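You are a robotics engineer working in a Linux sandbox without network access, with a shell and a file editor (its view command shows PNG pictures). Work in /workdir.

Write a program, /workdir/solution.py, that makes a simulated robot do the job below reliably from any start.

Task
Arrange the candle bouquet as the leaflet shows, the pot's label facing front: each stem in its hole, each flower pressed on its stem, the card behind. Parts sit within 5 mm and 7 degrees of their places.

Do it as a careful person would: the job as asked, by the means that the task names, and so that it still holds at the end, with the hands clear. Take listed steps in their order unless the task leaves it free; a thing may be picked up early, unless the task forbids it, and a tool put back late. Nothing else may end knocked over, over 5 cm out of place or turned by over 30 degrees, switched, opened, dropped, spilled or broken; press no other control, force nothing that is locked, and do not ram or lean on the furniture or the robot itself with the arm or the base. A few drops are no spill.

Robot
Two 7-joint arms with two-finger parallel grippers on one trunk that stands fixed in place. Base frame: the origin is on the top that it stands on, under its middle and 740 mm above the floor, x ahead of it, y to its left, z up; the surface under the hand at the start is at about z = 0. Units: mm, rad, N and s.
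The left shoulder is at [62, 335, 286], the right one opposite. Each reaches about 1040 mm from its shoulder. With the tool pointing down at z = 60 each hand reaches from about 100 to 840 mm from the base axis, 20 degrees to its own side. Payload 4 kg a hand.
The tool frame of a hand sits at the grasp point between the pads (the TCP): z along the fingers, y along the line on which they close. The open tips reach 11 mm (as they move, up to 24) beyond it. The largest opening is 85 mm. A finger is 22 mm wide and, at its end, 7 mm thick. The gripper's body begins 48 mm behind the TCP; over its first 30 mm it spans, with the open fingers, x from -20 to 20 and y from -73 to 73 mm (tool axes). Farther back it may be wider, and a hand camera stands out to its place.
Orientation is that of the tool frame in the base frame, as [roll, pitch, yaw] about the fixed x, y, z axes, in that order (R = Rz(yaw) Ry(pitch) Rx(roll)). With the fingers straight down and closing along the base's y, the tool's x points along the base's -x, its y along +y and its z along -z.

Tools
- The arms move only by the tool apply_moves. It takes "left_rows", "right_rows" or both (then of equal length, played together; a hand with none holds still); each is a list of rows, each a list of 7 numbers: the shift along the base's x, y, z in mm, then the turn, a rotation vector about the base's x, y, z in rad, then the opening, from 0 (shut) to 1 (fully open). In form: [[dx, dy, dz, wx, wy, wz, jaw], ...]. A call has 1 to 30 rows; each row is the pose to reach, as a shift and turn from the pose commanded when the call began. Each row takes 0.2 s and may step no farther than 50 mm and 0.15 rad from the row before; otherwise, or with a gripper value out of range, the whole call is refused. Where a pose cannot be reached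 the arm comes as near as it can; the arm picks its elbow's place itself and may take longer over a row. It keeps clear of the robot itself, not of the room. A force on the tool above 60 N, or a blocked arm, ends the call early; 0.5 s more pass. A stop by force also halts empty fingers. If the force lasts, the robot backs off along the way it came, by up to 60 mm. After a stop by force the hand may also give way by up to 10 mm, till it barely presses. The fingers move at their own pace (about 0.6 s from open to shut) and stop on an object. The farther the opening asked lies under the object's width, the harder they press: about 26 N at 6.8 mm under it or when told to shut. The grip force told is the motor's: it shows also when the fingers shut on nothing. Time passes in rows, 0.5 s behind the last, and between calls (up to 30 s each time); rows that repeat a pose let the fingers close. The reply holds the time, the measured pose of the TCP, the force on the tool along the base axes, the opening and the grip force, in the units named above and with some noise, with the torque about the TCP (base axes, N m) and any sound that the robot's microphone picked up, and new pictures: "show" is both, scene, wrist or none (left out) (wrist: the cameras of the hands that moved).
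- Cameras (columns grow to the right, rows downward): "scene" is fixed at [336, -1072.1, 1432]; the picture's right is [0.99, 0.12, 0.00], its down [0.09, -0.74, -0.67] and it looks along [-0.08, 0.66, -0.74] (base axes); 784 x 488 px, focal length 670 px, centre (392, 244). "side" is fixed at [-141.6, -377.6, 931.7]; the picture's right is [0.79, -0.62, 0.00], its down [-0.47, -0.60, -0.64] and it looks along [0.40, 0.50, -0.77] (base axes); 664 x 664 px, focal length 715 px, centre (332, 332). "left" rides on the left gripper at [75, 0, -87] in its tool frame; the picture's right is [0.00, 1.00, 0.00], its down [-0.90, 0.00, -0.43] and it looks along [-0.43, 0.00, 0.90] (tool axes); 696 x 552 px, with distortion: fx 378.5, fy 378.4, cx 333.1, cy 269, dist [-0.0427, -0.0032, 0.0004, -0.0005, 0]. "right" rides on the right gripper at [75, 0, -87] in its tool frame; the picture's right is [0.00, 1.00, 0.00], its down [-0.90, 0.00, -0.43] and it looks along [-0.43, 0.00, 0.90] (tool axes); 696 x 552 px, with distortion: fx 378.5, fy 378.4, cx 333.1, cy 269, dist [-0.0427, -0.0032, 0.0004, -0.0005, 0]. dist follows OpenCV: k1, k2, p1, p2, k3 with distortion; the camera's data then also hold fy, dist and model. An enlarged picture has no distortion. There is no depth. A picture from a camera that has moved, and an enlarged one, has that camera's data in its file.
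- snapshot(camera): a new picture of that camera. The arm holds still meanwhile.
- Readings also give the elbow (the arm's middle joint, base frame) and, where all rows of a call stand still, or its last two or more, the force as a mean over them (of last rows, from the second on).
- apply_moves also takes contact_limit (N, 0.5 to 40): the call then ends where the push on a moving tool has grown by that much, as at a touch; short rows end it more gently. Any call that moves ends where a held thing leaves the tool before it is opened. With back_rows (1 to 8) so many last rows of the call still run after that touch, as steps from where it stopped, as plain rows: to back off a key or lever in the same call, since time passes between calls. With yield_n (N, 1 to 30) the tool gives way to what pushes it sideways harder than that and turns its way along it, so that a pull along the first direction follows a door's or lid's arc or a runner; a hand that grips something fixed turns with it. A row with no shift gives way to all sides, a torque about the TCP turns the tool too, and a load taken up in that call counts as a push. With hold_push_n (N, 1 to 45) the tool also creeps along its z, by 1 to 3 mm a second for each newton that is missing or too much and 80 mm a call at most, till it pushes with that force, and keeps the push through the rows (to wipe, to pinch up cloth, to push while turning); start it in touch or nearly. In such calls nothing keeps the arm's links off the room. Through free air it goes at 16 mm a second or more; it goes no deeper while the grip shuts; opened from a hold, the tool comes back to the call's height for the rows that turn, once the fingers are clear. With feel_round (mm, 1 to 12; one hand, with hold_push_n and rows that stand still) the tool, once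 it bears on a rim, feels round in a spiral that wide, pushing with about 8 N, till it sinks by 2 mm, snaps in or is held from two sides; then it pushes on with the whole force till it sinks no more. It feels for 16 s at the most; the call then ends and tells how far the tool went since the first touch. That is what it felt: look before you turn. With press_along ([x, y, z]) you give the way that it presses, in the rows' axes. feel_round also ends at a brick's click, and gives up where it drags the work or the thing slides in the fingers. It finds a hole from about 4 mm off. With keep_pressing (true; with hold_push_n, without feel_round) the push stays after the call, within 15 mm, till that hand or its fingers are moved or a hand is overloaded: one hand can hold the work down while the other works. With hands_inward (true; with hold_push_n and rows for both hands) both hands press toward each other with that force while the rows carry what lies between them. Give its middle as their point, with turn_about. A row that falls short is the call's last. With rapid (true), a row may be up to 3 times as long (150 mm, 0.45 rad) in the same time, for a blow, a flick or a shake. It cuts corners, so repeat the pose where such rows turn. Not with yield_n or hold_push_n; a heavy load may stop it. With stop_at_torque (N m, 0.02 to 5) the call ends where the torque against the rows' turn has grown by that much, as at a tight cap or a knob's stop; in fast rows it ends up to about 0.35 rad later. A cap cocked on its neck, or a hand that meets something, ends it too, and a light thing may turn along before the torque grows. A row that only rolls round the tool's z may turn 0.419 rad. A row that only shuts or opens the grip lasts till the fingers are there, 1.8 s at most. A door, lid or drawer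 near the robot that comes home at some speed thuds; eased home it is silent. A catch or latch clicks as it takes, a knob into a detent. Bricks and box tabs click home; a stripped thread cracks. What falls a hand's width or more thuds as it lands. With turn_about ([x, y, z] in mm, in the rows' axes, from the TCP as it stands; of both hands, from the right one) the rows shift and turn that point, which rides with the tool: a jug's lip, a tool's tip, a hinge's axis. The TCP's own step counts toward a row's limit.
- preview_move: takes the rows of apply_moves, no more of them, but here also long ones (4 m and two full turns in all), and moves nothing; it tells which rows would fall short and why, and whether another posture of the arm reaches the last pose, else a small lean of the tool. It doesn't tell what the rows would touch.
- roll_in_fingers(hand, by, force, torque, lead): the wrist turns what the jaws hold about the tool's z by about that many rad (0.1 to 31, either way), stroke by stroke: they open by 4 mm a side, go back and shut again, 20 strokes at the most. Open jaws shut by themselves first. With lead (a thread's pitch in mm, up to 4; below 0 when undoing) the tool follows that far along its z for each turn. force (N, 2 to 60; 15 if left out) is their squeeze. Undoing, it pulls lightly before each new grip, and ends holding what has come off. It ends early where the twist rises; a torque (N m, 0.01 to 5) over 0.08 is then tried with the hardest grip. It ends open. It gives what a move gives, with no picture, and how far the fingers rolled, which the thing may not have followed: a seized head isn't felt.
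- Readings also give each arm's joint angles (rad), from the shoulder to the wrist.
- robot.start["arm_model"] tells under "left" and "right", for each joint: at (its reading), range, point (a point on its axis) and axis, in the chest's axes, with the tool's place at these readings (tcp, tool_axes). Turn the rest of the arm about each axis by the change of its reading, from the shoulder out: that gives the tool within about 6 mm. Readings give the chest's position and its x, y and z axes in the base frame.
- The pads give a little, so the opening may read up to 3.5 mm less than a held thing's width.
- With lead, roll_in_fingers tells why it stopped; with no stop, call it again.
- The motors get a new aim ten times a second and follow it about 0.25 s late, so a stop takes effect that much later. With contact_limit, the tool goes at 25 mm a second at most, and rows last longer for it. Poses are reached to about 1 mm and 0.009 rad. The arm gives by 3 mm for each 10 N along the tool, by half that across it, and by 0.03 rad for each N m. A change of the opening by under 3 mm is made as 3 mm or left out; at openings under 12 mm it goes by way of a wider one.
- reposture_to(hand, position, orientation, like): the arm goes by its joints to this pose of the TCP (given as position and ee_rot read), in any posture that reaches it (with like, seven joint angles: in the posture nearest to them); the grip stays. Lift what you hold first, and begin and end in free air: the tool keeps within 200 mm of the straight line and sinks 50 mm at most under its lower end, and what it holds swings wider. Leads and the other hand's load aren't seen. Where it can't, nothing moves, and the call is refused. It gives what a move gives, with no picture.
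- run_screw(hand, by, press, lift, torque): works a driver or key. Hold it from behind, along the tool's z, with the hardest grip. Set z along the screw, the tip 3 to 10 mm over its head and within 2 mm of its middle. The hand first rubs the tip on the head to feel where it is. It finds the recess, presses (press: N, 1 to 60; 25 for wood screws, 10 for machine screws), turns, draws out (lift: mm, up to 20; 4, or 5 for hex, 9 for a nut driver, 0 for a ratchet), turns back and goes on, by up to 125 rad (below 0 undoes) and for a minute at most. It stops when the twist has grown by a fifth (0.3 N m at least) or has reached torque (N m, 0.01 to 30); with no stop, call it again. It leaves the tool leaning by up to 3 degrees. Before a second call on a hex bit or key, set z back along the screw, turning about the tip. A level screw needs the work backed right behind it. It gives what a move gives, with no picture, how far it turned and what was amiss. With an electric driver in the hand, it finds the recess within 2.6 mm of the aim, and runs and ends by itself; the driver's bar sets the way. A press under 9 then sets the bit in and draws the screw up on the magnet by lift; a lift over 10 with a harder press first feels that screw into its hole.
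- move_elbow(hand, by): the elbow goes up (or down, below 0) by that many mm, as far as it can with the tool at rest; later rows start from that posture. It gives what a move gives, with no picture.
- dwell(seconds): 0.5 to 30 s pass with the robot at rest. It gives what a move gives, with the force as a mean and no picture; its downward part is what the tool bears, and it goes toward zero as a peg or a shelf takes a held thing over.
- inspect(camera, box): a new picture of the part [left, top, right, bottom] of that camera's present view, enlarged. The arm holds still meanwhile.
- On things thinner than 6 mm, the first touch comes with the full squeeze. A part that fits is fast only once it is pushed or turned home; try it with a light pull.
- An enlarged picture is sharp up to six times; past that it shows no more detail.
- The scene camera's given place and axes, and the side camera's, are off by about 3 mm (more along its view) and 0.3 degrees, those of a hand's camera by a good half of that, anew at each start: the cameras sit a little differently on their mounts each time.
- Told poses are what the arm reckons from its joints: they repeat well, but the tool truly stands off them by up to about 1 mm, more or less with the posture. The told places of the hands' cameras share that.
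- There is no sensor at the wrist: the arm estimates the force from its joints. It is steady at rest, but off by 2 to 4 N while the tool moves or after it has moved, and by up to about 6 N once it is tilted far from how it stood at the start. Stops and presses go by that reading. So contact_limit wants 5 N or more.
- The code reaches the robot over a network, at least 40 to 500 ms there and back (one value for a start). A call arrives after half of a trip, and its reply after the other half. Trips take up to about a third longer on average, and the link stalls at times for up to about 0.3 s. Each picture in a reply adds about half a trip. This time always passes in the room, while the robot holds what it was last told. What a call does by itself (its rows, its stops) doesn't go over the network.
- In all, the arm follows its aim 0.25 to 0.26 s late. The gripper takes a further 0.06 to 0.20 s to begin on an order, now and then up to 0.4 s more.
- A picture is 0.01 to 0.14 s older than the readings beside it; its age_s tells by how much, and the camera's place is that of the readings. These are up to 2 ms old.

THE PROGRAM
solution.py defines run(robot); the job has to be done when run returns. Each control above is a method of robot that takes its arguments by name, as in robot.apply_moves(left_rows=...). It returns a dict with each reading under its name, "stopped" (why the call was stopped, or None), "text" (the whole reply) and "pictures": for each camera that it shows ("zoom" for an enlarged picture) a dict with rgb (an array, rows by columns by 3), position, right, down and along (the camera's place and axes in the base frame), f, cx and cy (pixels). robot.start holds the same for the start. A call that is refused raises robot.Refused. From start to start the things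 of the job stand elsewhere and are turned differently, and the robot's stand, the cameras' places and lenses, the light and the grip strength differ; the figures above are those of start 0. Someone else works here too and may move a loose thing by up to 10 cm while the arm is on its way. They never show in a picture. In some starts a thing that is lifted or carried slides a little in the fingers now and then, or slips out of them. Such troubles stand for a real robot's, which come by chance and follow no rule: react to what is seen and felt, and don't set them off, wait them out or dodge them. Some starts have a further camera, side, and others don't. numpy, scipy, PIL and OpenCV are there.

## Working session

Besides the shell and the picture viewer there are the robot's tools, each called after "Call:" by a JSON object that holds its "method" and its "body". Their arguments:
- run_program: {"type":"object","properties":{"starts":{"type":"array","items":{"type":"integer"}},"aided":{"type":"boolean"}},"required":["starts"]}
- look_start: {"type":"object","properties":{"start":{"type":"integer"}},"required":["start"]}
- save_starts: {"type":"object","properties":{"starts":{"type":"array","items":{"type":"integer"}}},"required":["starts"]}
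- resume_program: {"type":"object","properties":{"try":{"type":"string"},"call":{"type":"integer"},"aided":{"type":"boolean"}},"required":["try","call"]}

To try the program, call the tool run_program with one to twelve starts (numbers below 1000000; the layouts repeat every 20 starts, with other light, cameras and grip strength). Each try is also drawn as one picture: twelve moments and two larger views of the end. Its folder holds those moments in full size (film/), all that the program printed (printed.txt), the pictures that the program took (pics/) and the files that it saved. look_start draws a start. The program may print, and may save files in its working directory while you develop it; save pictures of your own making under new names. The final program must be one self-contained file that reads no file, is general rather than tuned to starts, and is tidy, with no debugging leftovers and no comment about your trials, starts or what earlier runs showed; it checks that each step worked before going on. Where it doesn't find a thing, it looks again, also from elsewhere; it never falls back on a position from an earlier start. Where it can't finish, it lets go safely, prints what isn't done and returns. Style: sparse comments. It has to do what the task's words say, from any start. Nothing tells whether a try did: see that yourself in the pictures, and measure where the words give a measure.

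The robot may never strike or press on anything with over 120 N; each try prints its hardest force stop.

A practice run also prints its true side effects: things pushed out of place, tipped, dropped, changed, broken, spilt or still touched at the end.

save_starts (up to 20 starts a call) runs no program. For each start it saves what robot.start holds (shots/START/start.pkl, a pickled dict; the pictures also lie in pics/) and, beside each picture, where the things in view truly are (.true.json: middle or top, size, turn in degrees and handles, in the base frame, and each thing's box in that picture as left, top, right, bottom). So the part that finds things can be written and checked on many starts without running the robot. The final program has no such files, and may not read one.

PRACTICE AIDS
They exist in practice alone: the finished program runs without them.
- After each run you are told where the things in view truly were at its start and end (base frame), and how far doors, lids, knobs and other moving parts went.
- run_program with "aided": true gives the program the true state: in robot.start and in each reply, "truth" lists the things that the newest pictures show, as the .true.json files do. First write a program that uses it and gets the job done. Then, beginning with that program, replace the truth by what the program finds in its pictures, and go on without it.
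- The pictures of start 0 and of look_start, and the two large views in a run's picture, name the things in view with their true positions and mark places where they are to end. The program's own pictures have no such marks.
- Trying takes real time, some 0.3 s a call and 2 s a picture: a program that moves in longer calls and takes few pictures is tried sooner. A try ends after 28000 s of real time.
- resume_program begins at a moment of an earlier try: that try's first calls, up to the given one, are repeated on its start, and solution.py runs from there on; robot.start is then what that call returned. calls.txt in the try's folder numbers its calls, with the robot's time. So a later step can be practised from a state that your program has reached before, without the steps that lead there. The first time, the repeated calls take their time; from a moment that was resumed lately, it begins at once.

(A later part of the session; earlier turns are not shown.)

```bash
cd /workdir; cat solution.py | head; ls dev; ls runs | tail -20; cat dev/mk.sh; wc -l dev/p?.py
```

```text
def run(robot):
    pass
__pycache__
_drop.py
addcase.py
cases.pkl
col.py
common.py
cs.py
dbg.py
drop.py
ed.py
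fp.py
fp2.py
fs.py
g2.py
g3.py
grid.py
h1.py
h2.py
h3.py
h4.py
h5.py
h6.py
h7.py
kin.py
lc.py
leaf.png
leaf.py
leafz.png
lean.py
lib0.py
lib1.py
m.png
m2.png
main.py
mk.sh
mkdrop.sh
mkspot.sh
mont.py
old
ov.py
p1.py
p1_a.py
p1_c.py
p2.py
p2_b.py
p2_c.py
p3.py
p3_a.py
p3_b.py
p3_c.py
qr.py
quick_aided.py
rec.py
scan.py
scene0.png
scene1.png
scene2.png
scene3.png
spot.py
t1.py
t10.py
t11.py
t12.py
t2.py
t3.py
t4.py
t5.py
t6.py
t7.py
t8.py
t9.py
turnh.py
x1.py
x2.py
x3.py
029_start54
029_start55
029_start56
029_start57
029_start58
029_start59
030_start60
030_start61
030_start62
030_start63
030_start64
030_start65
031_start60
031_start67
031_start68
031_start69
031_start70
031_start71
032_start67
033_start67
#!/bin/sh
cd /workdir; cat dev/p1.py dev/p2.py dev/p3.py > dev/main.py; python3 -m py_compile dev/main.py || exit 1
if [ "$1" = final ]; then cp dev/main.py solution.py; else cat dev/main.py "$@" dev/dbg.py > solution.py; fi
  601 dev/p1.py
  162 dev/p2.py
  753 dev/p3.py
 1516 total
```

```bash
cd /workdir; cat dev/p2.py
```

```text
# ---------------------------------------------------------------- arms

def opening(kind):
    return WIDTH[kind] + (16 if kind in FLOWERS else 20)


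class Arm:
    """One arm with its hand and camera. A pose is a pair of position and rotation matrix."""

    def __init__(self, robot, name, readings):
        self.robot, self.name, self.readings = robot, name, readings
        self.side = 1 if name == 'left' else -1
        joints = np.array(robot.start['arm_model'][name]['point'])
        self.shoulder = robot.start['chest position'] + np.append(joints[0, :2], joints[1, 2])
        self.gap = min(85, self.read('finger_gap'))
        self.mount, self.white, self.load, self.heard = np.zeros(6), np.full(3, 145.), None, ''
        self.lens, self.aim = robot.start['pictures'][name], self.pose
        self.lens_axes = self.pose[1].T @ camera_axes(self.lens)

    def read(self, key):
        return np.array(self.readings[f'{self.name}_{key}'])

    @property
    def pose(self):
        return self.read('position'), Rotation.from_euler('xyz', self.read('ee_rot')).as_matrix()

    @property
    def winding(self):
        """How far the turning joints have wound towards their limits."""
        return abs(self.read('joint angles')[[0, 2, 4]]).max()

    def hand(self, pose=None, gap=None):
        gap = self.read('finger_gap') if gap is None else gap
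        return Thing('hand', *(pose or self.pose), pieces=hand_shape(int(np.clip(gap, 0, 85))))

    def held(self, pose=None):
        return self.load.carried(ORIGIN, pose or self.pose)

    def hold(self, thing, pose=None):
        self.load = thing.carried(pose or self.pose, ORIGIN)

    def body(self, pose, gap=None):
        """The hand and its load at a pose."""
        if self.load:
            return [self.hand(pose), self.held(pose)]
        return [self.hand(pose, gap or self.gap)]

    def posture(self, p, R):
        """With the elbow up: the room left in the joints (under 0: out of reach) and the hand's roll."""
        reach = p - WRIST * R[:, 2] - self.shoulder
        distance, way = norm(reach), unit(reach)
        cos = np.clip((UPPER_ARM ** 2 + distance ** 2 - FOREARM ** 2) / (2 * UPPER_ARM * distance), -1, 1)
        elbow = UPPER_ARM * (cos * way + np.sqrt(1 - cos ** 2) * unit(UP - way * way[2]))
        forearm = unit(reach - elbow) @ R
        bend, roll = np.arccos(forearm[2]), np.arctan2(forearm[1], forearm[0])
        room = min((distance - 258) / 40, (718 - distance) / 50, (norm(reach[:2]) - 110) / 50,
                   (bend - .35) / .3, (1.98 - bend) / .2, (2.4 - abs(roll)) / .6, (-R[2, 2] - .5) / .2)
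        return room, roll

    def line(self, a, b, step):
        """Poses from a to b, rolling the way that keeps the last joint within its range."""
        change = b[1] @ a[1].T
        twist = np.arctan2(change[1, 0] - change[0, 1], change[0, 0] + change[1, 1])
        lean = rotvec(turn(-twist * UP) @ change)
        options = []
        for twist in (twist, twist - np.sign(twist) * 2 * np.pi)[:1 + (abs(twist) > .5)]:
            count = int(max(norm(b[0] - a[0]) / step, (abs(twist) + norm(lean)) / .13)) + 1
            poses = [(a[0] + t * (b[0] - a[0]), turn(t * twist * UP) @ turn(t * lean) @ a[1])
                     for t in np.arange(1, count + 1) / count]
            rolls = np.unwrap([-self.side * self.read('joint angles')[6]]
                              + [self.posture(*pose)[1] for pose in poses])
            options.append((abs(rolls[-1]), poses))
        return min(options, key=lambda option: option[0])[1]

    def unwind(self):
        """In free air: takes up the ordinary posture again."""
        if self.winding > 1.3:
            like = [.4, .3, 0, 1.5, 0, 1.4, float(-self.side * self.posture(*self.pose)[1])]
            self.readings.update(self.robot.reposture_to(
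                hand=self.name, position=self.read('position').tolist(),
                orientation=self.read('ee_rot').tolist(), like=like))
            self.aim = self.pose

    def play(self, poses, **options):
        """Goes through the poses; raises if the load is lost."""
        for first in range(0, len(poses), 20):
            chunk = poses[first:first + 20]
            rows = [[*map(float, p - self.aim[0]), *map(float, rotvec(R @ self.aim[1].T)),
                     float(np.clip(self.gap / 85, 0, 1))] for p, R in chunk]
            reply = self.robot.apply_moves(**{f'{self.name}_rows': rows}, **options)
            self.readings.update(reply)
            self.heard, self.aim = self.heard + reply['text'], chunk[-1]
            if reply['stopped'] or norm(self.aim[0] - self.pose[0]) > 12:
                self.aim = self.pose
                break
        if self.load and ('left the tool' in reply['text'] or self.read('finger_gap') < 3
                          or self.read('grip_force') < 4):
            self.load = None
            raise Mishap('it slipped out of the fingers')

    def move(self, p, R=None, step=None, **options):
        pose = p, self.aim[1] if R is None else R
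        self.play(self.line(self.aim, pose, step or (32 if self.load else 45)), **options)

    def trim(self):
        """In free air: takes part of the gap between the pose asked for and the pose read as an offset."""
        (p, R), (q, S) = self.aim, self.pose
        self.aim = p + .4 * (q - p), turn(.4 * rotvec(S @ R.T)) @ R

    def settle(self, p, R):
        for tolerance in (1, 1.3, 1.6, 3):
            self.trim()
            self.move(p, R)
            if norm(self.pose[0] - p) < tolerance and np.degrees(norm(rotvec(self.pose[1] @ R.T))) < .6 * tolerance:
                return
        raise Mishap('the arm did not get there')

    def feel(self, shift, limit, step=3):
        """Moves till the push grows by limit; tells whether it did."""
        self.move(self.aim[0] + shift, step=step, contact_limit=limit)
        return bool(self.readings['stopped'])

    def jaws(self, gap):
        self.gap = gap
        self.play([self.aim] * 3)

    def squeeze(self, width):
        """Shuts on wax by degrees, and only till it is held well."""
        gap = width - 4
        for _ in range(8):
            if self.gap - gap < 3.2:  # the fingers make no smaller change
                self.jaws(self.gap + 3.2)
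            self.jaws(gap)
            if self.read('grip_force') > 16:
                return
            gap -= (21 - self.read('grip_force')) / 5

    def let_go(self):
        kind, self.load = self.load.kind, None
        self.jaws(opening(kind))

    def view_of(self, picture):
        R = Rotation.from_matrix(camera_axes(picture) @ self.lens_axes.T).as_matrix()
        hand = self.hand((picture['position'] - R @ CAMERA, R))
        hand.pieces = hand.pieces[:7]
        return View(picture, hand, self.mount, self.white)

    def look(self, points=None, margin=12):
        """A picture, enlarged about the points if any are given."""
        if points is None:
            return self.view_of(self.robot.snapshot(camera=self.name)['pictures'][self.name])
        p, R = self.pose
        right, down, along = (R @ self.lens_axes).T
        whole = self.view_of(dict(self.lens, position=p + R @ CAMERA, right=right, down=down, along=along))
        pixels, size = whole.project(points), np.array([whole.width, whole.height])
        span = np.ptp(pixels, axis=0) + 2 * margin * whole.scale(points).mean()
        span = size * np.clip((span / size).max(), 1 / 6, 1)
        corner = np.clip((pixels.min(0) + pixels.max(0) - span) / 2, 0, size - span)
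        reply = self.robot.inspect(camera=self.name, box=[int(v) for v in (*corner, *(corner + span))])
        return self.view_of(reply['pictures']['zoom'])
```

```bash
cd /workdir; cat dev/p3.py | head -400
```

```text
# ---------------------------------------------------------------- the job

def grips(kind):
    """Ways to hold a part, as (cost, pose of the tool in the part's frame)."""
    usual = dict(rose=36, daisy=33, tulip=37, short=67).get(kind, LENGTH[kind] - 6)
    if kind in FLOWERS:
        holds = [(abs(tilt - 22) / 20, tilt, usual if tilt <= 45 else 28)
                 for tilt in (22, 30, 45, 57, 75, 90, 110, 130, 150)]
    else:
        holds = [(abs(tilt - 15) / 20, tilt, usual) for tilt in (0, 15, 22, 30)]
        holds += [(3 + abs(tilt - 90) / 10 + 4 * (height > usual - 42), tilt, height)
                  for tilt in (64, 78, 90, 102, 116) for height in range(10, min(usual, 120), 14)]
    for yaw, (cost, tilt, height) in product(range(0, 360, 15), holds):
        R = tool(yaw, tilt)
        if kind != 'card' or yaw % 180 == (90 if height == usual else 0):
            yield cost, (height * UP, R)
        if kind in FLOWERS:  # with the fingertips only
            yield cost + 3, (28 * UP - 17 * R[:, 2], R)


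def way_in(R):
    """The way, as upright as can be, along which the open fingers slide past a part."""
    return unit(UP - R[2, 1] * R[:, 1])


def heading(R):
    return np.degrees(np.arctan2(R[1, 0], R[0, 0]))


class Job:
    def __init__(self, robot):
        readings = dict(robot.start)
        self.robot, self.arms = robot, [Arm(robot, name, readings) for name in ('left', 'right')]
        self.fixtures = [Thing('post', [0, 0, 0])] + [Thing('post', [*arm.shoulder[:2], 0]) for arm in self.arms]
        self.fence, self.board, self.floor = np.zeros((0, 3)), None, 150
        self.pot, self.numbered, self.loose, self.placed = None, False, [], {}
        self.home = {arm: (np.array([400., 200 * arm.side, 390]), tool(180)) for arm in self.arms}
        self.failures, self.random = Counter(), np.random.default_rng(0)

    # ---- what is where

    def due(self):
        return next((step for step in STEPS if step not in self.placed), None)

    def missing(self, kind):
        """How many parts of a kind are neither in the pot nor known to be elsewhere."""
        return (sum(step[0] == kind for step in STEPS if step not in self.placed)
                - sum(part.kind == kind for part in self.loose))

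    def parts(self, *but):
        return ([part for part in self.loose if part not in but]
                + [part.carried(ORIGIN, self.pot.pose) for step, part in self.placed.items() if step not in but])

    def things(self, *but):
        return [thing for thing in self.fixtures + [self.pot] if thing and thing not in but] + self.parts(*but)

    def obstacles(self, arm, *but):
        things = self.things(*but) + [self.other(arm).hand()]
        return np.vstack([self.fence] + [thing.cloud() for thing in things])

    def other(self, arm):
        return self.arms[arm is self.arms[0]]

    def note(self, step, part):
        self.placed[step] = part.carried(self.pot.pose, ORIGIN)

    def stem_in(self, hole):
        return next(step for step in STEPS if step[1] == hole)

    def seat(self, step):
        """The part where it belongs, upright."""
        kind, hole = step
        foot = self.pot.world(HOLES[hole]) - HOLE_DEPTH * UP
        if kind in FLOWERS:
            return Thing(kind, foot + (LENGTH[self.stem_in(hole)[0]] - SOCKET_DEPTH) * UP, self.pot.R)
        return Thing(kind, foot, self.pot.R, HOLE_DEPTH + 1)

    def whim(self):
        """A random cost, so that a step that has failed is tried another way."""
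        return self.random.uniform(0, .3 * min(self.failures[self.due()], 3))

    # ---- getting about

    def travel(self, arm, p, R):
        """Goes up, over and down, no higher than it takes to pass everything."""
        cloud, here, routes = self.obstacles(arm), arm.pose, []
        for height in np.arange(min(here[0][2], p[2], 500), 520, 20):
            a, b = [(np.append(q[:2], max(q[2], height)), S) for q, S in (here, (p, R))]
            poses = [a] + arm.line(a, b, 15)
            room = min(arm.posture(*pose)[0] for pose in poses)
            free = [clearance(cloud, arm.body(pose), self.floor) for pose in poses]
            if min(free) >= min(3, free[0] - 1):
                routes.append((min(*free, 18) + 10 * np.clip(room, -3, 0) - height / 100, a, b))
            if min(free) >= 18 and room >= 0:
                break
        if not routes:
            raise Mishap('the way is blocked')
        for pose in max(routes, key=lambda route: route[0])[1:] + ((p, R),):
            if norm(pose[0] - arm.pose[0]) > 2 or norm((pose[1] - arm.pose[1]).ravel()) > .03:
                arm.trim()
                arm.move(*pose)
                if arm.readings['stopped'] or norm(pose[0] - arm.pose[0]) > 15:
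                    raise Mishap('the arm was stopped on its way')

    def park(self, arm, aside=0):
        p, R = self.home[arm]
        self.travel(arm, p + [0, aside * arm.side, 0], R)
        arm.unwind()

    def across(self, arm, point):
        """How far the point lies past the pot, on the other arm's side."""
        return arm.side * (self.pot.p - point)[1]

    def use(self, arm, *points):
        """Gets the other arm out of the way, and well out if this one is or goes far across."""
        far = max(self.across(arm, point) for point in (arm.pose[0], *points)) > 150
        self.park(self.other(arm), 150 * far)
        if arm.winding > 1.8 and not arm.load:
            self.park(arm)

    def withdraw(self):
        """Frees the empty hands, lifts both straight up and parks them, wherever they are."""
        for arm in sorted(self.arms, key=lambda arm: arm.side * arm.pose[0][1]):
            arm.aim = arm.pose
            if not arm.load and arm.read('grip_force') > 2:
                arm.jaws(arm.read('finger_gap') + 16)
            rise = 250 - min(thing.bottom for thing in arm.body(arm.pose))
            if rise > 0:
                arm.move(arm.pose[0] + rise * UP, step=20)
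            elif rise < -80:
                arm.unwind()
            self.park(arm)

    def go_see(self, arm, target, merit, distances):
        """Brings the camera to the free viewpoint on target whose sight line has the most merit."""
        self.use(arm)
        cloud, options = self.obstacles(arm), []
        if self.placed:  # a lost part may lie on top of the others
            cloud = np.vstack([cloud, self.pot.p + grid(range(-70, 71, 10), range(-70, 71, 10), (50, 85))])
        for yaw, tilt, distance in product(range(0, 360, 15), (-22, 0, 22), distances):
            R = tool(yaw, tilt)
            sight = R @ unit(np.array([-.3, 0, 1]))
            p = target - distance * sight - R @ CAMERA
            room = arm.posture(p, R)[0]
            if room > 0:
                options.append((merit(sight, R) + min(room, 1) - distance / 500 + self.whim(), p, R))
        for _, p, R in sorted(options, key=lambda option: -option[0]):
            if all(clearance(cloud, arm.body((p + rise * UP, R), gap), self.floor) > 20
                   for rise, gap in product((0, 50), (85, arm.gap))):
                self.travel(arm, p, R)
                if not arm.load and arm.gap < 85:
                    arm.jaws(85)
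                return
        raise Mishap('there is no place to look from')

    def look_round(self, arm, points, count, distances, margin=25, blocking=()):
        """Views of the points from sides that differ as much as they can."""
        target, seen, views = (points.min(0) + points.max(0)) / 2, [], []

        def merit(sight, R):
            novelty = min([norm((R - old).ravel()) / 2 + norm(sight - way) for way, old in seen] or [R[0, 0]])
            return novelty - 2 * hidden(points, target - distances[0] * sight, blocking).mean()

        for _ in range(count):
            self.go_see(arm, target, merit, distances)
            views.append(arm.look(points, margin))
            seen.append((unit(target - views[-1].eye), arm.pose[1]))
        return views

    def overview(self):
        """Views of each half of the board."""
        return [view for arm in self.arms for view in self.look_round(
            arm, self.board + grid((-200, 200), (0, 400 * arm.side), [0]), 3, (360, 420))]

    def measure(self, thing, view, others, play, *about):
        """The thing as it is seen, searching wider if need be; None if it is not there."""
        for wider in (1, 3):
            seen, match = fit(thing, [view], others, wider * np.array(play), *about)
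            if match > (.7 if thing is self.pot else MATCH):
                return seen

    # ---- the pot

    def unmoved(self, pot):
        return norm(pot.p - self.pot.p) < 8 and abs(heading(self.pot.R.T @ pot.R)) < 4

    def spot_pot(self, views):
        places = grid(np.arange(100, 750, 3), np.arange(-600, 600, 3), [self.pot.p[2] if self.pot else 73])
        for _, pot in search(Thing('pot', ORIGIN[0]), views, places, range(-30, 30, 5))[:1]:
            near = pot.p + grid(np.arange(-6, 7, 1.5), np.arange(-6, 7, 1.5), [0])
            score, pot = search(pot, views, near, range(-30, 30, 1))[0]
            return pot if score > .47 else None

    def find_pot(self):
        middle = np.clip(self.pot.p[1], -100, 100) if self.pot else 0
        for x, y, z in ((400, 200, 390), (480, 200, 380), (330, 420, 390), (300, 200, 390)):
            views = []
            for arm in self.arms:
                self.travel(arm, np.array([x, middle + y * arm.side, z], float), tool(180))
                views.append(arm.look())
            pot = self.spot_pot(views)
            if pot:
                if self.pot:  # the holes look the same every 60 degrees
                    pot = pot.moved(pot.p, spin(60 * round(heading(pot.R.T @ self.pot.R) / 60)) @ pot.R)
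                self.pot, self.numbered = pot, self.numbered and self.unmoved(pot)
                self.home = {arm: (np.array([max(pot.p[0] + 45, 340), pot.p[1] + 330 * arm.side, 390]), tool(180))
                             for arm in self.arms}
                return
        raise Mishap('the pot was not found')

    def calibrate(self, arm):
        """Measures the camera's colour cast and how it sits on the hand, from views of the pot."""
        self.park(arm)
        whole = arm.look()
        board = self.pot.world(np.vstack([circle(r, 60, -POT_HEIGHT) for r in (110, 130, 150)]))
        board = board[~hidden(board, whole.eye, [self.pot, whole.hand]) & whole.inside(whole.project(board))]
        colours = whole.colours(whole.project(board)[None])[0] * whole.white
        greyest = np.argsort(np.ptp(colours, axis=1) / (colours.sum(1) + 1))[:len(colours) // 2]
        arm.white = np.median(colours[greyest], 0)
        views = self.look_round(arm, self.pot.world(circle(70, 12)), 4, (240, 280), 12)
        play, x = np.array([2, 2, 2, .004, .004, .004, 5, 5, 5, .1]), np.zeros(10)

        def posed(x):
            for view in views:
                view.set_mount((x * play)[:6])
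            return self.pot.moved(self.pot.p + (x * play)[6:9], turn(x[9] * play[9] * UP) @ self.pot.R)

        def errors(x):
            pot = posed(x)
            return np.concatenate([edge_errors(view, pot, e) for view, e in zip(views, edges)])

        for reach in (5, 4, 2.5, 1.2, .7):
            pot = posed(x)
            edges = [find_edges(view, pot, [], reach) for view in views]
            x = adjust(errors, np.vstack(edges)[:, 9], x, 1.5 + 4 * reach)
        if np.mean((abs(errors(x)) < 3) * np.vstack(edges)[:, 9]) < .7:
            raise Mishap('the pot was not seen well')
        arm.mount, self.pot = (x * play)[:6], posed(x)

    def track_pot(self, arm):
        """Measures the pot afresh from where the hand is."""
        view = arm.look(self.pot.world(circle(70, 12)))
        others = self.parts() + arm.body(view.hand.pose)[1:]
        pot = self.measure(self.pot, view, others, [3, 3, .5, .01, .01, 2])
        if not pot or not self.unmoved(pot):
            raise Mishap('the pot is not where it was')
        self.pot = pot

    def find_label(self):
        """Numbers the pot's holes so that hole 3 is the one over the label."""
        patch = np.vstack([circle(r, 72, z, 180)[range(-3, 4)] for z, r in ((-22, 75), (-28, 74), (-34, 73))])
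        for degrees in (0, 60, -60, 120, -120, 180):
            pot = self.pot.moved(self.pot.p, spin(degrees) @ self.pot.R)
            for arm in sorted((arm for arm in self.arms if not arm.load), key=lambda arm: arm.side * pot.R[1, 0]):
                spots = pot.world(patch)
                self.go_see(arm, spots.mean(0), lambda sight, R: 6 * sight @ pot.R[:, 0], (180, 230, 290))
                view = arm.look(np.vstack([spots, pot.world(HOLES)]))
                paper, clay = [np.nan_to_num(view.tinted(spots[None], tint)[..., 3]).mean()
                               for tint in ('paper', 'clay')]
                if paper > max(clay, .3):
                    self.pot = pot
                    self.track_pot(arm)
                    self.numbered = True
                    return
                if clay > .5:
                    break
        raise Mishap('the label was not found')

    def turn_pot(self, degrees):
        """Turns the pot on the spot, with two fingertips of each hand against its rim."""
        self.withdraw()
        for arm in self.arms:
            cloud, yaw, arm.gap = self.obstacles(arm, self.pot), 180 + 90 * arm.side - degrees / 2, 40
            out = spin(yaw) @ [-1, 0, 0]
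            poses = [(self.pot.p + (96 + tilt / 4) * out + 5 * UP, tool(yaw, tilt)) for tilt in (0, 12, 24)]
            pose = max(poses, key=lambda pose: clearance(cloud, arm.body((pose[0] - 8 * out, pose[1])), self.floor))
            if clearance(cloud, arm.body(pose), self.floor) < 3:
                raise Mishap('there is no room to turn the pot')
            self.travel(arm, *pose)
        angles = np.radians(degrees) * np.clip(np.arange(-9, 21) / 18, 0, 1)
        rows, right = [[0, 0, 0, 0, 0, float(a), 40 / 85] for a in angles], self.arms[1]
        right.readings.update(self.robot.apply_moves(
            left_rows=rows, right_rows=rows, hold_push_n=12, hands_inward=True,
            turn_about=(self.pot.p - right.pose[0]).tolist()))
        for arm in self.arms:
            arm.aim = arm.pose
            arm.move(arm.aim[0] + 12 * unit((arm.aim[0] - self.pot.p) * [1, 1, 0]))
        self.pot, self.numbered = self.pot.moved(self.pot.p, spin(degrees) @ self.pot.R), False
        self.withdraw()

    def face_front(self):
        """Makes sure where the label is and, once the hands are empty, that it faces the robot."""
        for _ in range(8):
            if not self.numbered:
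                self.find_label()
            if abs(heading(self.pot.R)) < 4 or any(arm.load for arm in self.arms):
                return
            self.turn_pot(np.clip(-heading(self.pot.R), -45, 45))
            self.find_pot()
        raise Mishap('the pot could not be turned to the front')

    # ---- the loose parts

    def survey(self):
        """Finds the parts in their racks and on their pegs."""
        self.floor = self.pot.p[2] - POT_HEIGHT
        self.board = np.append(self.pot.p[:2], self.floor)
        slope = grid([0], np.arange(-330, 330, 15), np.arange(0, 290, 10))
        self.fence = self.board + np.vstack([slope + slope[:, 2:] * [.7, 0, 0] + [163, 0, 0],
                                             grid([400], np.arange(-560, 560, 25), np.arange(0, 600, 25)),
                                             grid(np.arange(-150, 400, 25), [-570, 570], np.arange(0, 600, 25))])
        views, found = self.overview(), []
        area = self.board + grid(np.arange(-200, 170, 2), np.arange(-440, 440, 2), [0])
        area = area[norm((area - self.pot.p)[:, :2]) > 85]
        for kind in LENGTH:
            standing = Thing(kind, ORIGIN[0], sunk=-1 if kind in FLOWERS else RACK_DEPTH + 1)
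            places = area + (PEG_HEIGHT if kind in FLOWERS else 1) * UP
            headings = range(-75, 90, 30) if kind == 'card' else [0]
            for (score, guess), way in product(search(standing, views, places, headings)[:5], headings):
                part, match = fit(guess.moved(guess.p, spin(way)), views, self.things(), [4, 4, .6, 1, 1, 12])
                found.append((score * match, part))
        for merit, part in sorted(found, key=lambda item: -item[0]):
            if merit > .25 and self.missing(part.kind) and all(norm(other.p - part.p) > 25 for other in self.loose):
                self.loose.append(part)
                holder = 'peg' if part.kind in FLOWERS else 'rack' if part.kind in STEMS else 'stand'
                self.fixtures.append(Thing(holder, [*part.p[:2], self.floor]))

    def find_among(self, kind, views, places):
        """The likeliest pose of a part that is not yet known, as (part or None, match)."""
        for view in views:
            view.ignore(self.parts())
        for part, match in locate(kind, views, self.things(), places, self.random):
            if clearance(part.middle[None], self.parts(), -np.inf) > 2:
                return part, match
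        return None, 0

    def look_closely(self, guess):
        """Measures a part from four sides; None if the guess was wrong."""
        arm = min(self.arms, key=lambda arm: self.across(arm, guess.middle) + 100 * self.whim())
        views = self.look_round(arm, np.linspace(*guess.ends, 3), 4, (220, 270), 35, self.things())
        reach = np.linspace(-1, 1, 50) * (LENGTH[guess.kind] / 2 + 30)
        part, match = self.find_among(guess.kind, views, guess.middle + grid(reach, reach, reach))
        return part if match > .6 else None

    def find_fallen(self, kind):
        """Searches the board, the table round it and the pot for a part."""
        views = self.overview()
        places = self.board + grid(np.arange(-260, 200, 5), np.arange(-480, 480, 5), np.arange(-10, 170, 6))
        x, y, z = (places - self.board).T
        in_pot, in_leaflet = (np.hypot(x, y) < 70) & (z < POT_HEIGHT - 3), (x > 172) & (abs(y) < 200)
        places = places[~in_pot & ~in_leaflet]
        for _ in range(3):
            guess, _ = self.find_among(kind, views, places)
            if not guess:
                break
            part = self.look_closely(guess)
            if part:
                return part
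            places = places[norm(places - guess.middle) > LENGTH[kind] / 2 + 10]
        raise Mishap(f'the {name(kind)} was not found')

    # ---- planning

    def crowding(self, arm, pose, gaps, cloud, floor):
        """The cost of bringing the hand down to a pose among the obstacles; infinite if there is no room."""
        (p, R), free = pose, 14
        for rise, gap in [(4, gaps[0])] + [(rise, gaps[1]) for rise in (4, 30, 60, 100)]:
            free = min(free, clearance(cloud, [arm.hand((p + rise * way_in(R), R), gap)], floor))
            if free < 3:
                return np.inf
        return (14 - free) / 8

    def cheapest(self, options, extra):
        """The (cost, pose) that is cheapest once its extra cost is added."""
        best = np.inf, None
        for cost, pose in sorted(options, key=lambda option: option[0]):
            if cost < best[0]:
                best = min(best, (cost + extra(pose), pose), key=lambda option: option[0])
        return best

    def awkwardness(self, arm, p, R):
        room = min(arm.posture(p + rise * UP, R)[0] for rise in (0, 140))
        return 1 - min(room, 1) + (1 - R[0, 0]) / 10 + self.whim() if room > 0 else np.inf

    def placing(self, arm, seat, load, cloud):
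        """The best way to bring a load (given in the tool frame) to a seat, as (cost, tool pose)."""
        options = []
        for degrees in (0, 180) if seat.kind == 'card' else range(0, 360, 15):
            R = seat.R @ spin(degrees) @ load.R.T
            p = seat.p - R @ load.p
            options.append((self.awkwardness(arm, p, R) + .5 * (degrees > 0), (p, R)))
        gaps, parts = (WIDTH[seat.kind], opening(seat.kind)), self.parts()
        mouth = seat.world(circle(9, 6, SOCKET_DEPTH + 1 if seat.kind in FLOWERS else HOLE_DEPTH + 5))

        def extra(pose):
            blind = hidden(mouth, pose[0] + pose[1] @ CAMERA + 40 * UP, parts).mean()
            return 3 * blind + self.crowding(arm, pose, gaps, cloud, self.floor)
        return self.cheapest(options, extra)
```

```bash
cd /workdir; cat dev/p3.py | tail -n +401; cat dev/dbg.py; cat dev/drop.py
```

```text
    def picking(self, arm, part, seat):
        """The best way to take a part, if possible such that it can go to its seat, as (cost, tool pose)."""
        cloud, gaps, options = self.obstacles(arm, part), (WIDTH[part.kind], opening(part.kind)), []
        for cost, (p, R) in grips(part.kind):
            p, R = part.world(p), part.R @ R
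            p[2] += max(0, part.bottom - Thing('finger', p, R, pieces=hand_shape(int(gaps[0]))[:1]).bottom)
            options.append((cost + self.awkwardness(arm, p, R), (p, R)))

        def extra(pose):
            cost = self.crowding(arm, pose, gaps, cloud, min(self.floor, part.bottom))
            if cost < np.inf:
                cost += min(self.placing(arm, seat, part.carried(pose, ORIGIN), cloud)[0], AWKWARD)
            return cost
        return self.cheapest(options, extra)

    def pushing(self, arm, part):
        """The best stroke to push a part, or drag the card, to free room, as (cost, (tool pose, shift))."""
        cloud, options = self.obstacles(arm, part), []
        standing, behind = cloud[cloud[:, 2] > part.bottom + 4], part.middle - part.cloud()
        for way, distance in product(circle(1, 24), (20, 40, 70)):
            path = [part.moved(part.p + gone * way, part.R) for gone in range(0, distance + 1, 10)]
            free = [clearance(standing, [thing], -np.inf) for thing in path]
            room = min(norm((standing - path[-1].middle)[:, :2]).min(), 90)
            if min(free) < min(free[0], 0) - 1 or (abs(path[-1].middle - self.board)[:2] > (150, 360)).any():
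                continue
            across = np.cross(UP, way)
            back = (behind[abs(behind @ across) < 15] @ way).max() + 20
            start, slack = (part.at(148), 0) if part.kind == 'card' else (part.middle - back * way, 15)
            leans = [(0 * way, 0), *product((across, -across, -way), (0, .25, .5, .75))]
            for yaw, (aside, lean) in product(range(0, 360, 90), leans):
                R = turn(lean * np.cross(UP, aside)) @ tool(yaw + np.degrees(np.arctan2(way[1], way[0])))
                p = start + (4 if yaw % 180 == 0 else 8) * aside - 24 * R[:, 2]
                p[2] += part.bottom + 2 - arm.hand((p, R), 0).bottom
                cost = self.awkwardness(arm, p, R) + lean + norm(aside) / 2 - room / 15
                options.append((cost - distance / 100, ((p, R), (distance + slack) * way)))

        def extra(stroke):
            (p, R), shift = stroke
            places = [p + rise * UP for rise in (0, 30, 60, 100)] + [p + shift * i / 5 for i in range(1, 6)]
            free = all(clearance(standing, [arm.hand((q, R), 0)], -np.inf) > 3 for q in places)
            return 0 if free else np.inf
        return self.cheapest(options, extra)

    # ---- one step

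    def pick(self, step):
        """Takes up a part for the step; one that is hemmed in is pushed free first."""
        kind, seat, plans = step[0], self.seat(step), []
        part = min((part for part in self.loose if part.kind == kind), key=lambda part: norm(part.p - seat.p))
        arms = sorted(self.arms, key=lambda arm: self.across(arm, part.middle))
        try:
            for arm in arms:
                self.use(arm, part.middle)
                plans.append((*self.picking(arm, part, seat), arm))
                if plans[-1][0] < AWKWARD:
                    break
            cost, pose, arm = min(plans, key=lambda plan: plan[0])
            if not pose:
                self.push_free(arms, part)
                raise Mishap('it had to be pushed free')
            self.use(arm, part.middle)
            self.take(arm, part, *pose)
        finally:
            self.loose.remove(part)
        return self.hand_over(arm, seat) if cost >= AWKWARD and kind not in FLOWERS else arm

    def push_free(self, arms, part):
        for arm in arms:
            self.use(arm, part.middle)
            stroke = self.pushing(arm, part)[1]
            if stroke:
                (p, R), shift = stroke
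                arm.jaws(0)
                self.travel(arm, p + 60 * UP, R)
                arm.settle(p + 50 * UP, R)
                drag = part.kind == 'card'
                if arm.feel(-50 * UP, 7, 5):
                    arm.move(arm.pose[0] + (-1.5 if drag else 1.5) * UP)
                start = arm.aim[0]
                arm.feel(shift, 14 if drag else 7, 5)
                if not drag:
                    arm.move(start, step=12)
                return
        raise Mishap('it cannot be reached')

    def take(self, arm, part, p, R):
        rise = max(part.ends[:, 2].max() - p[2], 0) + 30
        arm.gap = opening(part.kind)
        self.travel(arm, p + (rise + 20) * way_in(R), R)
        view = arm.look(part.ends, 25)
        seen = self.measure(part, view, self.things(part), [4, 4, .6, 1.5, 1.5, 8])
        if not seen or norm(seen.middle - part.middle) > 15:
            raise Mishap('it is not where it was')
        self.grasp(arm, seen, seen.world(part.local(p)), seen.R @ part.R.T @ R, rise)
        if part.axis[2] < .9 and norm((part.ends - self.pot.p)[:, :2]).min() < 90:
            self.draw_out(arm, part)

    def grasp(self, arm, part, p, R, rise):
        """Comes in from rise above a pose and shuts; for a lying stick the tips feel for the board."""
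        kind, way = part.kind, way_in(R)
        lying = kind not in FLOWERS and abs(part.axis[2]) < .3
        arm.settle(p + rise * way, R)
        if arm.feel(-(rise + 2 * lying) * way, 7 if lying else 10, 5) and arm.pose[0][2] > p[2] + 4:
            raise Mishap('the fingers hit something')
        if kind in FLOWERS:
            arm.jaws(WIDTH[kind] + 2)
            arm.squeeze(WIDTH[kind])
        else:
            arm.jaws(0)
        if abs(arm.read('finger_gap') - WIDTH[kind] + 1.5) > (6 if kind in FLOWERS else 3.5):
            raise Mishap('the fingers missed it')
        arm.hold(part)
        arm.load.sunk = -np.inf

    def draw_out(self, arm, part):
        """Draws a part that fell into the bouquet from under the flowers, so that it can be lifted."""
        cloud, p, R = self.obstacles(arm, part), arm.aim[0] + 5 * UP, arm.aim[1]
        cloud = cloud[cloud[:, 2] > part.bottom + 4]

        def cost(shift):
            path = [distance * unit(shift) for distance in np.arange(0, norm(shift), 10)]
            path += [shift + rise * UP for rise in range(0, 140, 10)]
            free = np.array([clearance(cloud, arm.body((p + q, R)), -np.inf) for q in path])
            return np.maximum(3 - free, 0).sum() + norm(shift) / 20
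        shift = min(np.vstack([0 * UP, circle(20, 12), circle(40, 12), circle(70, 12)]), key=cost)
        if shift.any():
            arm.move(p)
            arm.feel(shift, 7, 5)

    def hand_over(self, giver, seat):
        """Passes a stick that is held crosswise to the other hand, which takes it by its top."""
        taker, station = self.other(giver), turn([giver.side * np.pi / 4, 0, 0]) @ spin(90)
        giver.move(giver.pose[0] + 36 * UP, step=12)
        offer = Thing(seat.kind, [400, 30 * giver.side, 260], station)
        pose = self.placing(giver, offer, giver.load, self.obstacles(giver))[1]
        if not pose:
            return giver
        self.travel(giver, *pose)
        self.check_load(giver)
        cost, pose = self.picking(taker, giver.held(), seat)
        if cost >= AWKWARD:
            return giver
        (p, R), taker.gap = pose, opening(seat.kind)
        self.travel(taker, p + 70 * way_in(R), R)
        self.grasp(taker, giver.held(), p, R, 50)
        giver.let_go()
        giver.move(giver.aim[0] - 70 * giver.aim[1][:, 2], step=15)
        return taker

    def set_down(self, arm):
        """Lays the load on a free patch of the board, its top towards where it is best taken from."""
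        self.use(arm)
        cloud, options = self.obstacles(arm), []
        spots = self.board + grid(np.arange(-80, 81, 20), arm.side * np.arange(0, 331, 20), [2])
        room = np.array([norm((cloud - spot)[:, :2]).min() for spot in spots])
        for i, yaw, tilt in product(peaks(room, spots, 5, 50), range(0, 360, 20), range(-45, 46, 15)):
            R = tool(yaw, tilt)
            hand, load = arm.body((ORIGIN[0], R))
            p = spots[i] - load.middle * [1, 1, 0] - min(hand.bottom, load.bottom) * UP
            cost = abs(angle(load.axis, UP) - 75) / 20 + norm(load.axis[:2] - [0, arm.side]) - room[i] / 20
            options.append((cost + self.awkwardness(arm, p, R), (p, R)))

        def extra(pose):
            if clearance(cloud, [arm.held(pose)], -np.inf) < 10:
                return np.inf
            return self.crowding(arm, pose, (WIDTH[arm.load.kind], opening(arm.load.kind)), cloud, self.floor)
        pose = self.cheapest(options, extra)[1]
        if not pose:
            raise Mishap('there is no place to set it down')
        self.travel(arm, pose[0] + 25 * UP, pose[1])
        arm.feel(-25 * UP, 7)
        arm.let_go()
        self.withdraw()

    def check_load(self, arm):
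        """Measures how the part sits in the fingers; tells whether that is much as it was thought."""
        view, before = arm.look(arm.held().ends, 20), arm.load
        seen = self.measure(arm.held(view.hand.pose), view, self.parts(), [1, .8, 3, 2, 4, 1], *view.hand.pose)
        if not seen:
            raise Mishap('it is not seen in the fingers')
        arm.hold(seen, view.hand.pose)
        return norm(arm.load.p - before.p) < 9 and angle(arm.load.axis, before.axis) < 7

    def check_placed(self, arm, step, points, margin):
        """Measures a part in the pot, which may lean a little in its hole; None if it is not seen."""
        view, pivot = arm.look(points, margin), self.pot.world(HOLES[step[1]]) - HOLE_DEPTH / 2 * UP
        others = self.parts(step) + arm.body(view.hand.pose)[1:]
        part, match = fit(self.seat(step), [view], others, [.4, .4, .5, 1.5, 1.5, 5], pivot)
        if match > MATCH:
            self.note(step, part)
            return part

    def aim(self, arm, foot):
        """The tool pose at which the load stands upright with its foot at a point."""
        R = swing(arm.held().axis, UP) @ arm.pose[1]
        if arm.load.kind == 'card':
            R = spin(90 - (heading(self.pot.R.T @ R @ arm.load.R) + 90) % 180) @ R
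        return foot - R @ arm.load.p, R

    def hover(self, arm, step):
        """Holds the load over its place and measures both."""
        self.use(arm)
        for _ in range(3):
            pose = self.placing(arm, self.seat(step), arm.load, self.obstacles(arm))[1]
            if not pose:
                self.set_down(arm)
                raise Mishap('it has to be taken another way')
            p, R = pose
            if step[0] in FLOWERS:
                p = p + (SOCKET_DEPTH + 25) * UP
            else:  # with the foot seen against the hole's bright ring
                sight = R @ (CAMERA - arm.load.p)
                p = p + (HOLE_DEPTH + 5) * UP + 25 * sight / max(sight[2], .7 * norm(sight))
            self.travel(arm, p, R)
            if self.check_load(arm):
                break
        self.track_pot(arm)

    def insert(self, arm, step):
        """Lowers the load into its hole or over its stem's tip; after a miss it measures again."""
        above, depth, limit = (8, 7, 8) if step[0] in FLOWERS else (12, HOLE_DEPTH + 1, 12)
        for aside in (0, 0, 2.5, -2.5):
            arm.move(arm.pose[0] + 36 * UP, step=12)
            self.hover(arm, step)
            mouth = self.pot.world(HOLES[step[1]])
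            if step[0] in FLOWERS:
                below = self.stem_in(step[1])
                stem = self.check_placed(arm, below, self.seat(below).top - np.outer([0, 25], UP), 15)
                if not stem:
                    self.review([below])
                    continue
                mouth = stem.top
            arm.settle(*self.aim(arm, mouth + above * UP + aside * unit(arm.pose[1][:, 0] * [1, 1, 0])))
            arm.feel(-(above + depth) * UP, limit, 2.5)
            if arm.held().p[2] < mouth[2] - .45 * depth or 'snap' in arm.heard:
                return
        raise Mishap('it does not go in')

    def press(self, arm, step):
        """Pushes a flower down its stem till it snaps on."""
        p, R = self.aim(arm, self.seat(step).p)
        for depth in (-4, 3, 5, 7, 9, 11):
            if 'snap' in arm.heard or arm.read('ft_force')[2] > 28:
                break
            arm.move(p - depth * UP, R, step=2)
        if step[1] == 6:  # circling centres the stem's foot in its hole, so that the tall rose leans less
            p = arm.aim[0]
            arm.play([(p + offset, R) for offset in (*circle(3.8, 8), *circle(2.8, 8), 0, 0)])
        arm.move(arm.pose[0] + UP)

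    def do(self, step):
        arm = next((arm for arm in self.arms if arm.load), None) or self.pick(step)
        seat, flower, arm.heard = self.seat(step), step[0] in FLOWERS, ''
        if not flower or norm(arm.held().p - seat.p) > 8:
            self.insert(arm, step)
        if flower:
            self.press(arm, step)
        arm.let_go()
        arm.move(arm.pose[0] + (seat.top[2] - arm.pose[0][2] + 55) * UP, step=20)
        if flower and 'snap' not in arm.heard:
            raise Mishap('it did not snap on')
        self.note(step, seat)
        if not self.check_placed(arm, step, seat.ends, 25):
            self.review([step])

    def review(self, steps):
        """Measures parts in the pot from four sides; one that is not in its place counts as not done."""
        points = np.vstack([self.seat(step).ends for step in steps] + [self.pot.world(circle(60, 6))])
        views = [view for arm in self.arms for view in self.look_round(arm, points, 2, (250, 300))]
        pot, match = fit(self.pot, views, self.parts(), [3, 3, .5, .01, .01, 2])
        if match < MATCH or not self.unmoved(pot):
            raise Mishap('the pot is not where it was')
        self.pot = pot
        for step in steps:
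            seat = self.seat(step)
            part, match = fit(seat, views, self.parts(step), [2, 2, 2, 1.5, 1.5, 4], seat.middle)
            askew = seat.kind == 'card' and abs(heading(seat.R.T @ part.R)) > 5
            if match < MATCH or norm(part.middle - seat.middle) > 7 or askew:
                del self.placed[step]
                raise Mishap(f'the {seat.kind} is not in its place')

    # ---- the whole

    def prepare(self):
        self.pot, self.numbered = None, False
        self.find_pot()
        for arm in self.arms:
            self.calibrate(arm)
        self.survey()

    def recover(self):
        """After a mishap: finds the pot again, and sets down a load that keeps failing or is not due."""
        self.find_pot()
        step = self.due()
        for arm in self.arms:
            if arm.load and (self.failures[step] % 3 == 0 or arm.load.kind != step[0]):
                self.set_down(arm)

    def advance(self):
        """Goes on from the present state to the end."""
        self.withdraw()
        if self.loose or self.placed:
            self.recover()
        else:
            self.prepare()
        self.face_front()
        while self.due():
            for kind in LENGTH:
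                while self.missing(kind) > sum(bool(arm.load) and arm.load.kind == kind for arm in self.arms):
                    self.loose.append(self.find_fallen(kind))
            self.do(self.due())
            self.face_front()
        self.review([step for step in STEPS if step[0] not in STEMS])
        if abs(heading(self.pot.R)) > 5:
            raise Mishap('the label does not face front')

    def stand_back(self):
        self.withdraw()
        for arm in self.arms:
            if arm.load:
                self.set_down(arm)

    def attempt(self, action):
        try:
            action()
            return True
        except (Mishap, self.robot.Refused) as trouble:
            step = self.due()
            self.failures[step] += 1
            print(f'{describe(step)}: {trouble}')
            return False

    def work(self):
        done = False
        while not done and max(self.failures.values(), default=0) < ATTEMPTS:
            done = self.attempt(self.advance)
        if not self.attempt(self.stand_back):
            self.attempt(self.stand_back)
        left = [describe(step) for step in STEPS if step not in self.placed] or [describe(None)]
        print('The bouquet is arranged.' if done else 'Not done: ' + ', '.join(left))


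def name(kind):
    return f'{kind} stem' if kind in STEMS else kind


def describe(step):
    return f'{name(step[0])} at hole {step[1]}' if step else 'the last check'


def run(robot):
    Job(robot).work()


# ======== practice only ========
import pickle as _pk, time as _tm, traceback as _tb
np.set_printoptions(precision=1, suppress=True, linewidth=200)
_L = open('log.txt', 'a', buffering=1); _REC = []; _S = dict(n=0, truth=None, job=None, tag='', clock=0)
def _log(*a): print(f"{_S['clock']:6.1f}", *a, file=_L)
_NAME = dict(short='short', medium='medium', long='long', rose='rose', daisy='daisy', tulip='tulip', card='card', pot='flower pot')
def _truth(t):
    c = [x for x in _S['truth'] or [] if _NAME[t.kind] in x['name']]
    m = t.p if t.kind == 'pot' else t.at(LENGTH[t.kind] / 2)
    if not c: return None, None
    x = min(c, key=lambda x: norm(np.array(x['centre']) - m))
    return x, m - x['centre']
def _pack(t): return (t.kind, t.p, t.R, t.sunk)
def _pv(v): return dict(n=v.picture['n'], p=v.hand.p, R=v.hand.R, gap=v.picture['gap'], mount=v.mount_, white=v.white)
_sm = View.set_mount
def _set_mount(self, m): self.mount_ = np.array(m); _sm(self, m)
View.set_mount = _set_mount
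class _Spy:
    def __init__(s, r): s.r = r; s.start = r.start; s.Refused = r.Refused
    def __getattr__(s, name):
        def call(**k):
            r = getattr(s.r, name)(**k)
            _S['clock'] = r.get('clock', _S['clock'])
            if r.get('truth') is not None: _S['truth'] = r['truth']
            for pic in (r.get('pictures') or {}).values():
                pic['n'] = _S['n']; _S['n'] += 1
                pic['gap'] = float(_S['job'].arms[0].readings[k['camera'] + '_finger_gap']) if 'camera' in k else 0
                _REC.append(('pic', pic['n'], _S['tag'], r.get('truth')))
            if name not in ('snapshot', 'inspect', 'preview_move'):
                h = 'left' if 'left_rows' in k or k.get('hand') == 'left' else 'right'
                ex = [l[:70] for l in r['text'].split('\n') if l and not l.startswith(('left_', 'right_', 'chest', 'clock', 'left j', 'right j', 'truth'))]
                _log('    .', h[0], len(k.get(h + '_rows', [])), np.array(r[h + '_position']), 'F', np.array(r[h + '_ft_force']), 'g', r[h + '_finger_gap'], r[h + '_grip_force'], 'q', np.array(r[h + '_joint angles']), ex or '')
            return r
        return call
_fit = fit
def fit(thing, views, others, play, pivot=None, frame=np.eye(3), **k):
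    t = _tm.process_time()
    out = _fit(thing, views, others, play, pivot, frame, **k)
    x, e = _truth(out[0])
    _REC.append(('fit', _S['tag'], dict(thing=_pack(thing), views=[_pv(v) for v in views], others=[_pack(o) for o in others if o.kind != 'hand'], play=play, pivot=pivot, frame=frame, out=_pack(out[0]), match=out[1], truth=x, k=k)))
    _log('  fit', _S['tag'], thing.kind, 'pic', [v.picture['n'] for v in views], 'moved', out[0].p - thing.p, 'tilt %.1f' % angle(out[0].axis, UP), 'match', round(out[1] * 100), 'err', e, x and x['tilt'], '%.1fs' % (_tm.process_time() - t))
    return out
def _wrap(name):
    f = getattr(Job, name)
    def g(self, *a, **k):
        old = _S['tag']; _S['tag'] = name; _S['job'] = self
        if name not in ('check_load', 'check_placed', 'track_pot', 'find_missing'): _log(name, [getattr(x, 'name', x) for x in a if isinstance(x, (tuple, Arm, str))])
        try: out = f(self, *a, **k)
        except Mishap as e:
            if not hasattr(e, 'told'):
                e.told = True; _log('MISHAP in', name, e); print('[%.0f %s]' % (_S['clock'], name), end=' ')
            raise
        finally: _S['tag'] = old
        if name == 'calibrate': _log('  mount', a[0].mount[:3], np.degrees(a[0].mount[3:]).round(2).tolist(), 'pot', self.pot.p, 'white', a[0].white)
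        if name == 'survey':
            _REC.append(('survey', _S['n'], _pack(self.pot), [(x.mount, x.white) for x in self.arms], [_pack(t) for t in self.loose]))
            for t in self.loose: _log('  found', t.kind, t.p, t.axis)
        return out
    setattr(Job, name, g)
for _n in 'find_pot calibrate survey pick take draw_out insert press hover do check_load check_placed track_pot recover review set_down find_label turn_pot look_closely find_fallen hand_over push_free withdraw overview'.split():
    if hasattr(Job, _n): _wrap(_n)
_hunt = hunt
def hunt(kind, views, places, random):
    t = _tm.process_time(); out = _hunt(kind, views, places, random)
    _REC.append(('hunt', _S['tag'], dict(kind=kind, views=[_pv(v) for v in views], box=(places.min(0), places.max(0)), parts=[_pack(o) for o in _S['job'].parts()], things=[_pack(o) for o in _S['job'].things()], out=[_pack(o) for o in out], truth=[x for x in _S['truth'] or [] if _NAME[kind] in x['name']])))
    _log('  hunt', kind, 'pics', [v.picture['n'] for v in views], '%.1fs' % (_tm.process_time() - t), 'truth', [(x['centre'], x['tilt']) for x in _S['truth'] or [] if _NAME[kind] in x['name']])
    for o in out[:3]: _log('     cand', o.middle, 'tilt %.0f' % angle(o.axis, UP), 'score %.2f' % agreement(o, views, o.p[None], o.R[None])[0])
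    return out
_run = run
def run(robot):
    try: _run(_Spy(robot))
    except Exception:
        _log(_tb.format_exc()); print(_tb.format_exc()[-400:])
    finally:
        _pk.dump(_REC, open('rec.pkl', 'wb')); print('t', _S['clock'], 'pics', _S['n'], 'cpu %.0f' % _tm.process_time(), 'MB', __import__('resource').getrusage(0).ru_maxrss // 1000)


# ======== practice only: lets go of loads on purpose, to exercise the recovery ========
import os as _os
_seed = int(_os.getcwd().split('start')[-1]); _rng = np.random.default_rng(_seed)
_KINDS = __KINDS__
_cand = [s for s in STEPS if s[0] in _KINDS]
_plan = {_cand[i]: _rng.uniform(.05, 1) for i in _rng.choice(len(_cand), min(__N__, len(_cand)), replace=False)}
_hover = Job.hover
def _hover2(self, arm, step):
    if step not in _plan:
        return _hover(self, arm, step)
    share, travel, move = _plan.pop(step), Job.travel, Arm.move
    def fake(self, a, p, R):
        if a is not arm: return travel(self, a, p, R)
        Job.travel = travel
        legs = []; pose0 = arm.pose
        def note(s, p, R=None, **k): legs.append((p, R)); raise StopIteration
        lo, hi = pose0[0], p
        total = norm(hi - lo)
        def play(s, poses, **k):
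            for i, q in enumerate(poses):
                if q[0][2] - lo[2] > 25 and norm((q[0] - hi)[:2]) < (1 - share) * norm((hi - lo)[:2]) + 1 or (share < .15 and q[0][2] - lo[2] > 45):
                    Arm.play = _play
                    _play(s, poses[:i + 1], **k)
                    gap, load, s.load = s.gap, s.load, None
                    _log('DROP', step, 'at', load.carried(ORIGIN, s.pose).p); print('DROP', step, '%.2f' % share, end=' ')
                    s.jaws(WIDTH[step[0]] + 14); s.jaws(gap); s.load = load
                    return _play(s, [s.aim])
            _play(s, poses, **k)
        _play, Arm.play = Arm.play, play
        try: travel(self, a, p, R)
        finally: Arm.play = _play
    Job.travel = fake
    try: return _hover(self, arm, step)
    finally: Job.travel = travel
Job.hover = _hover2
```

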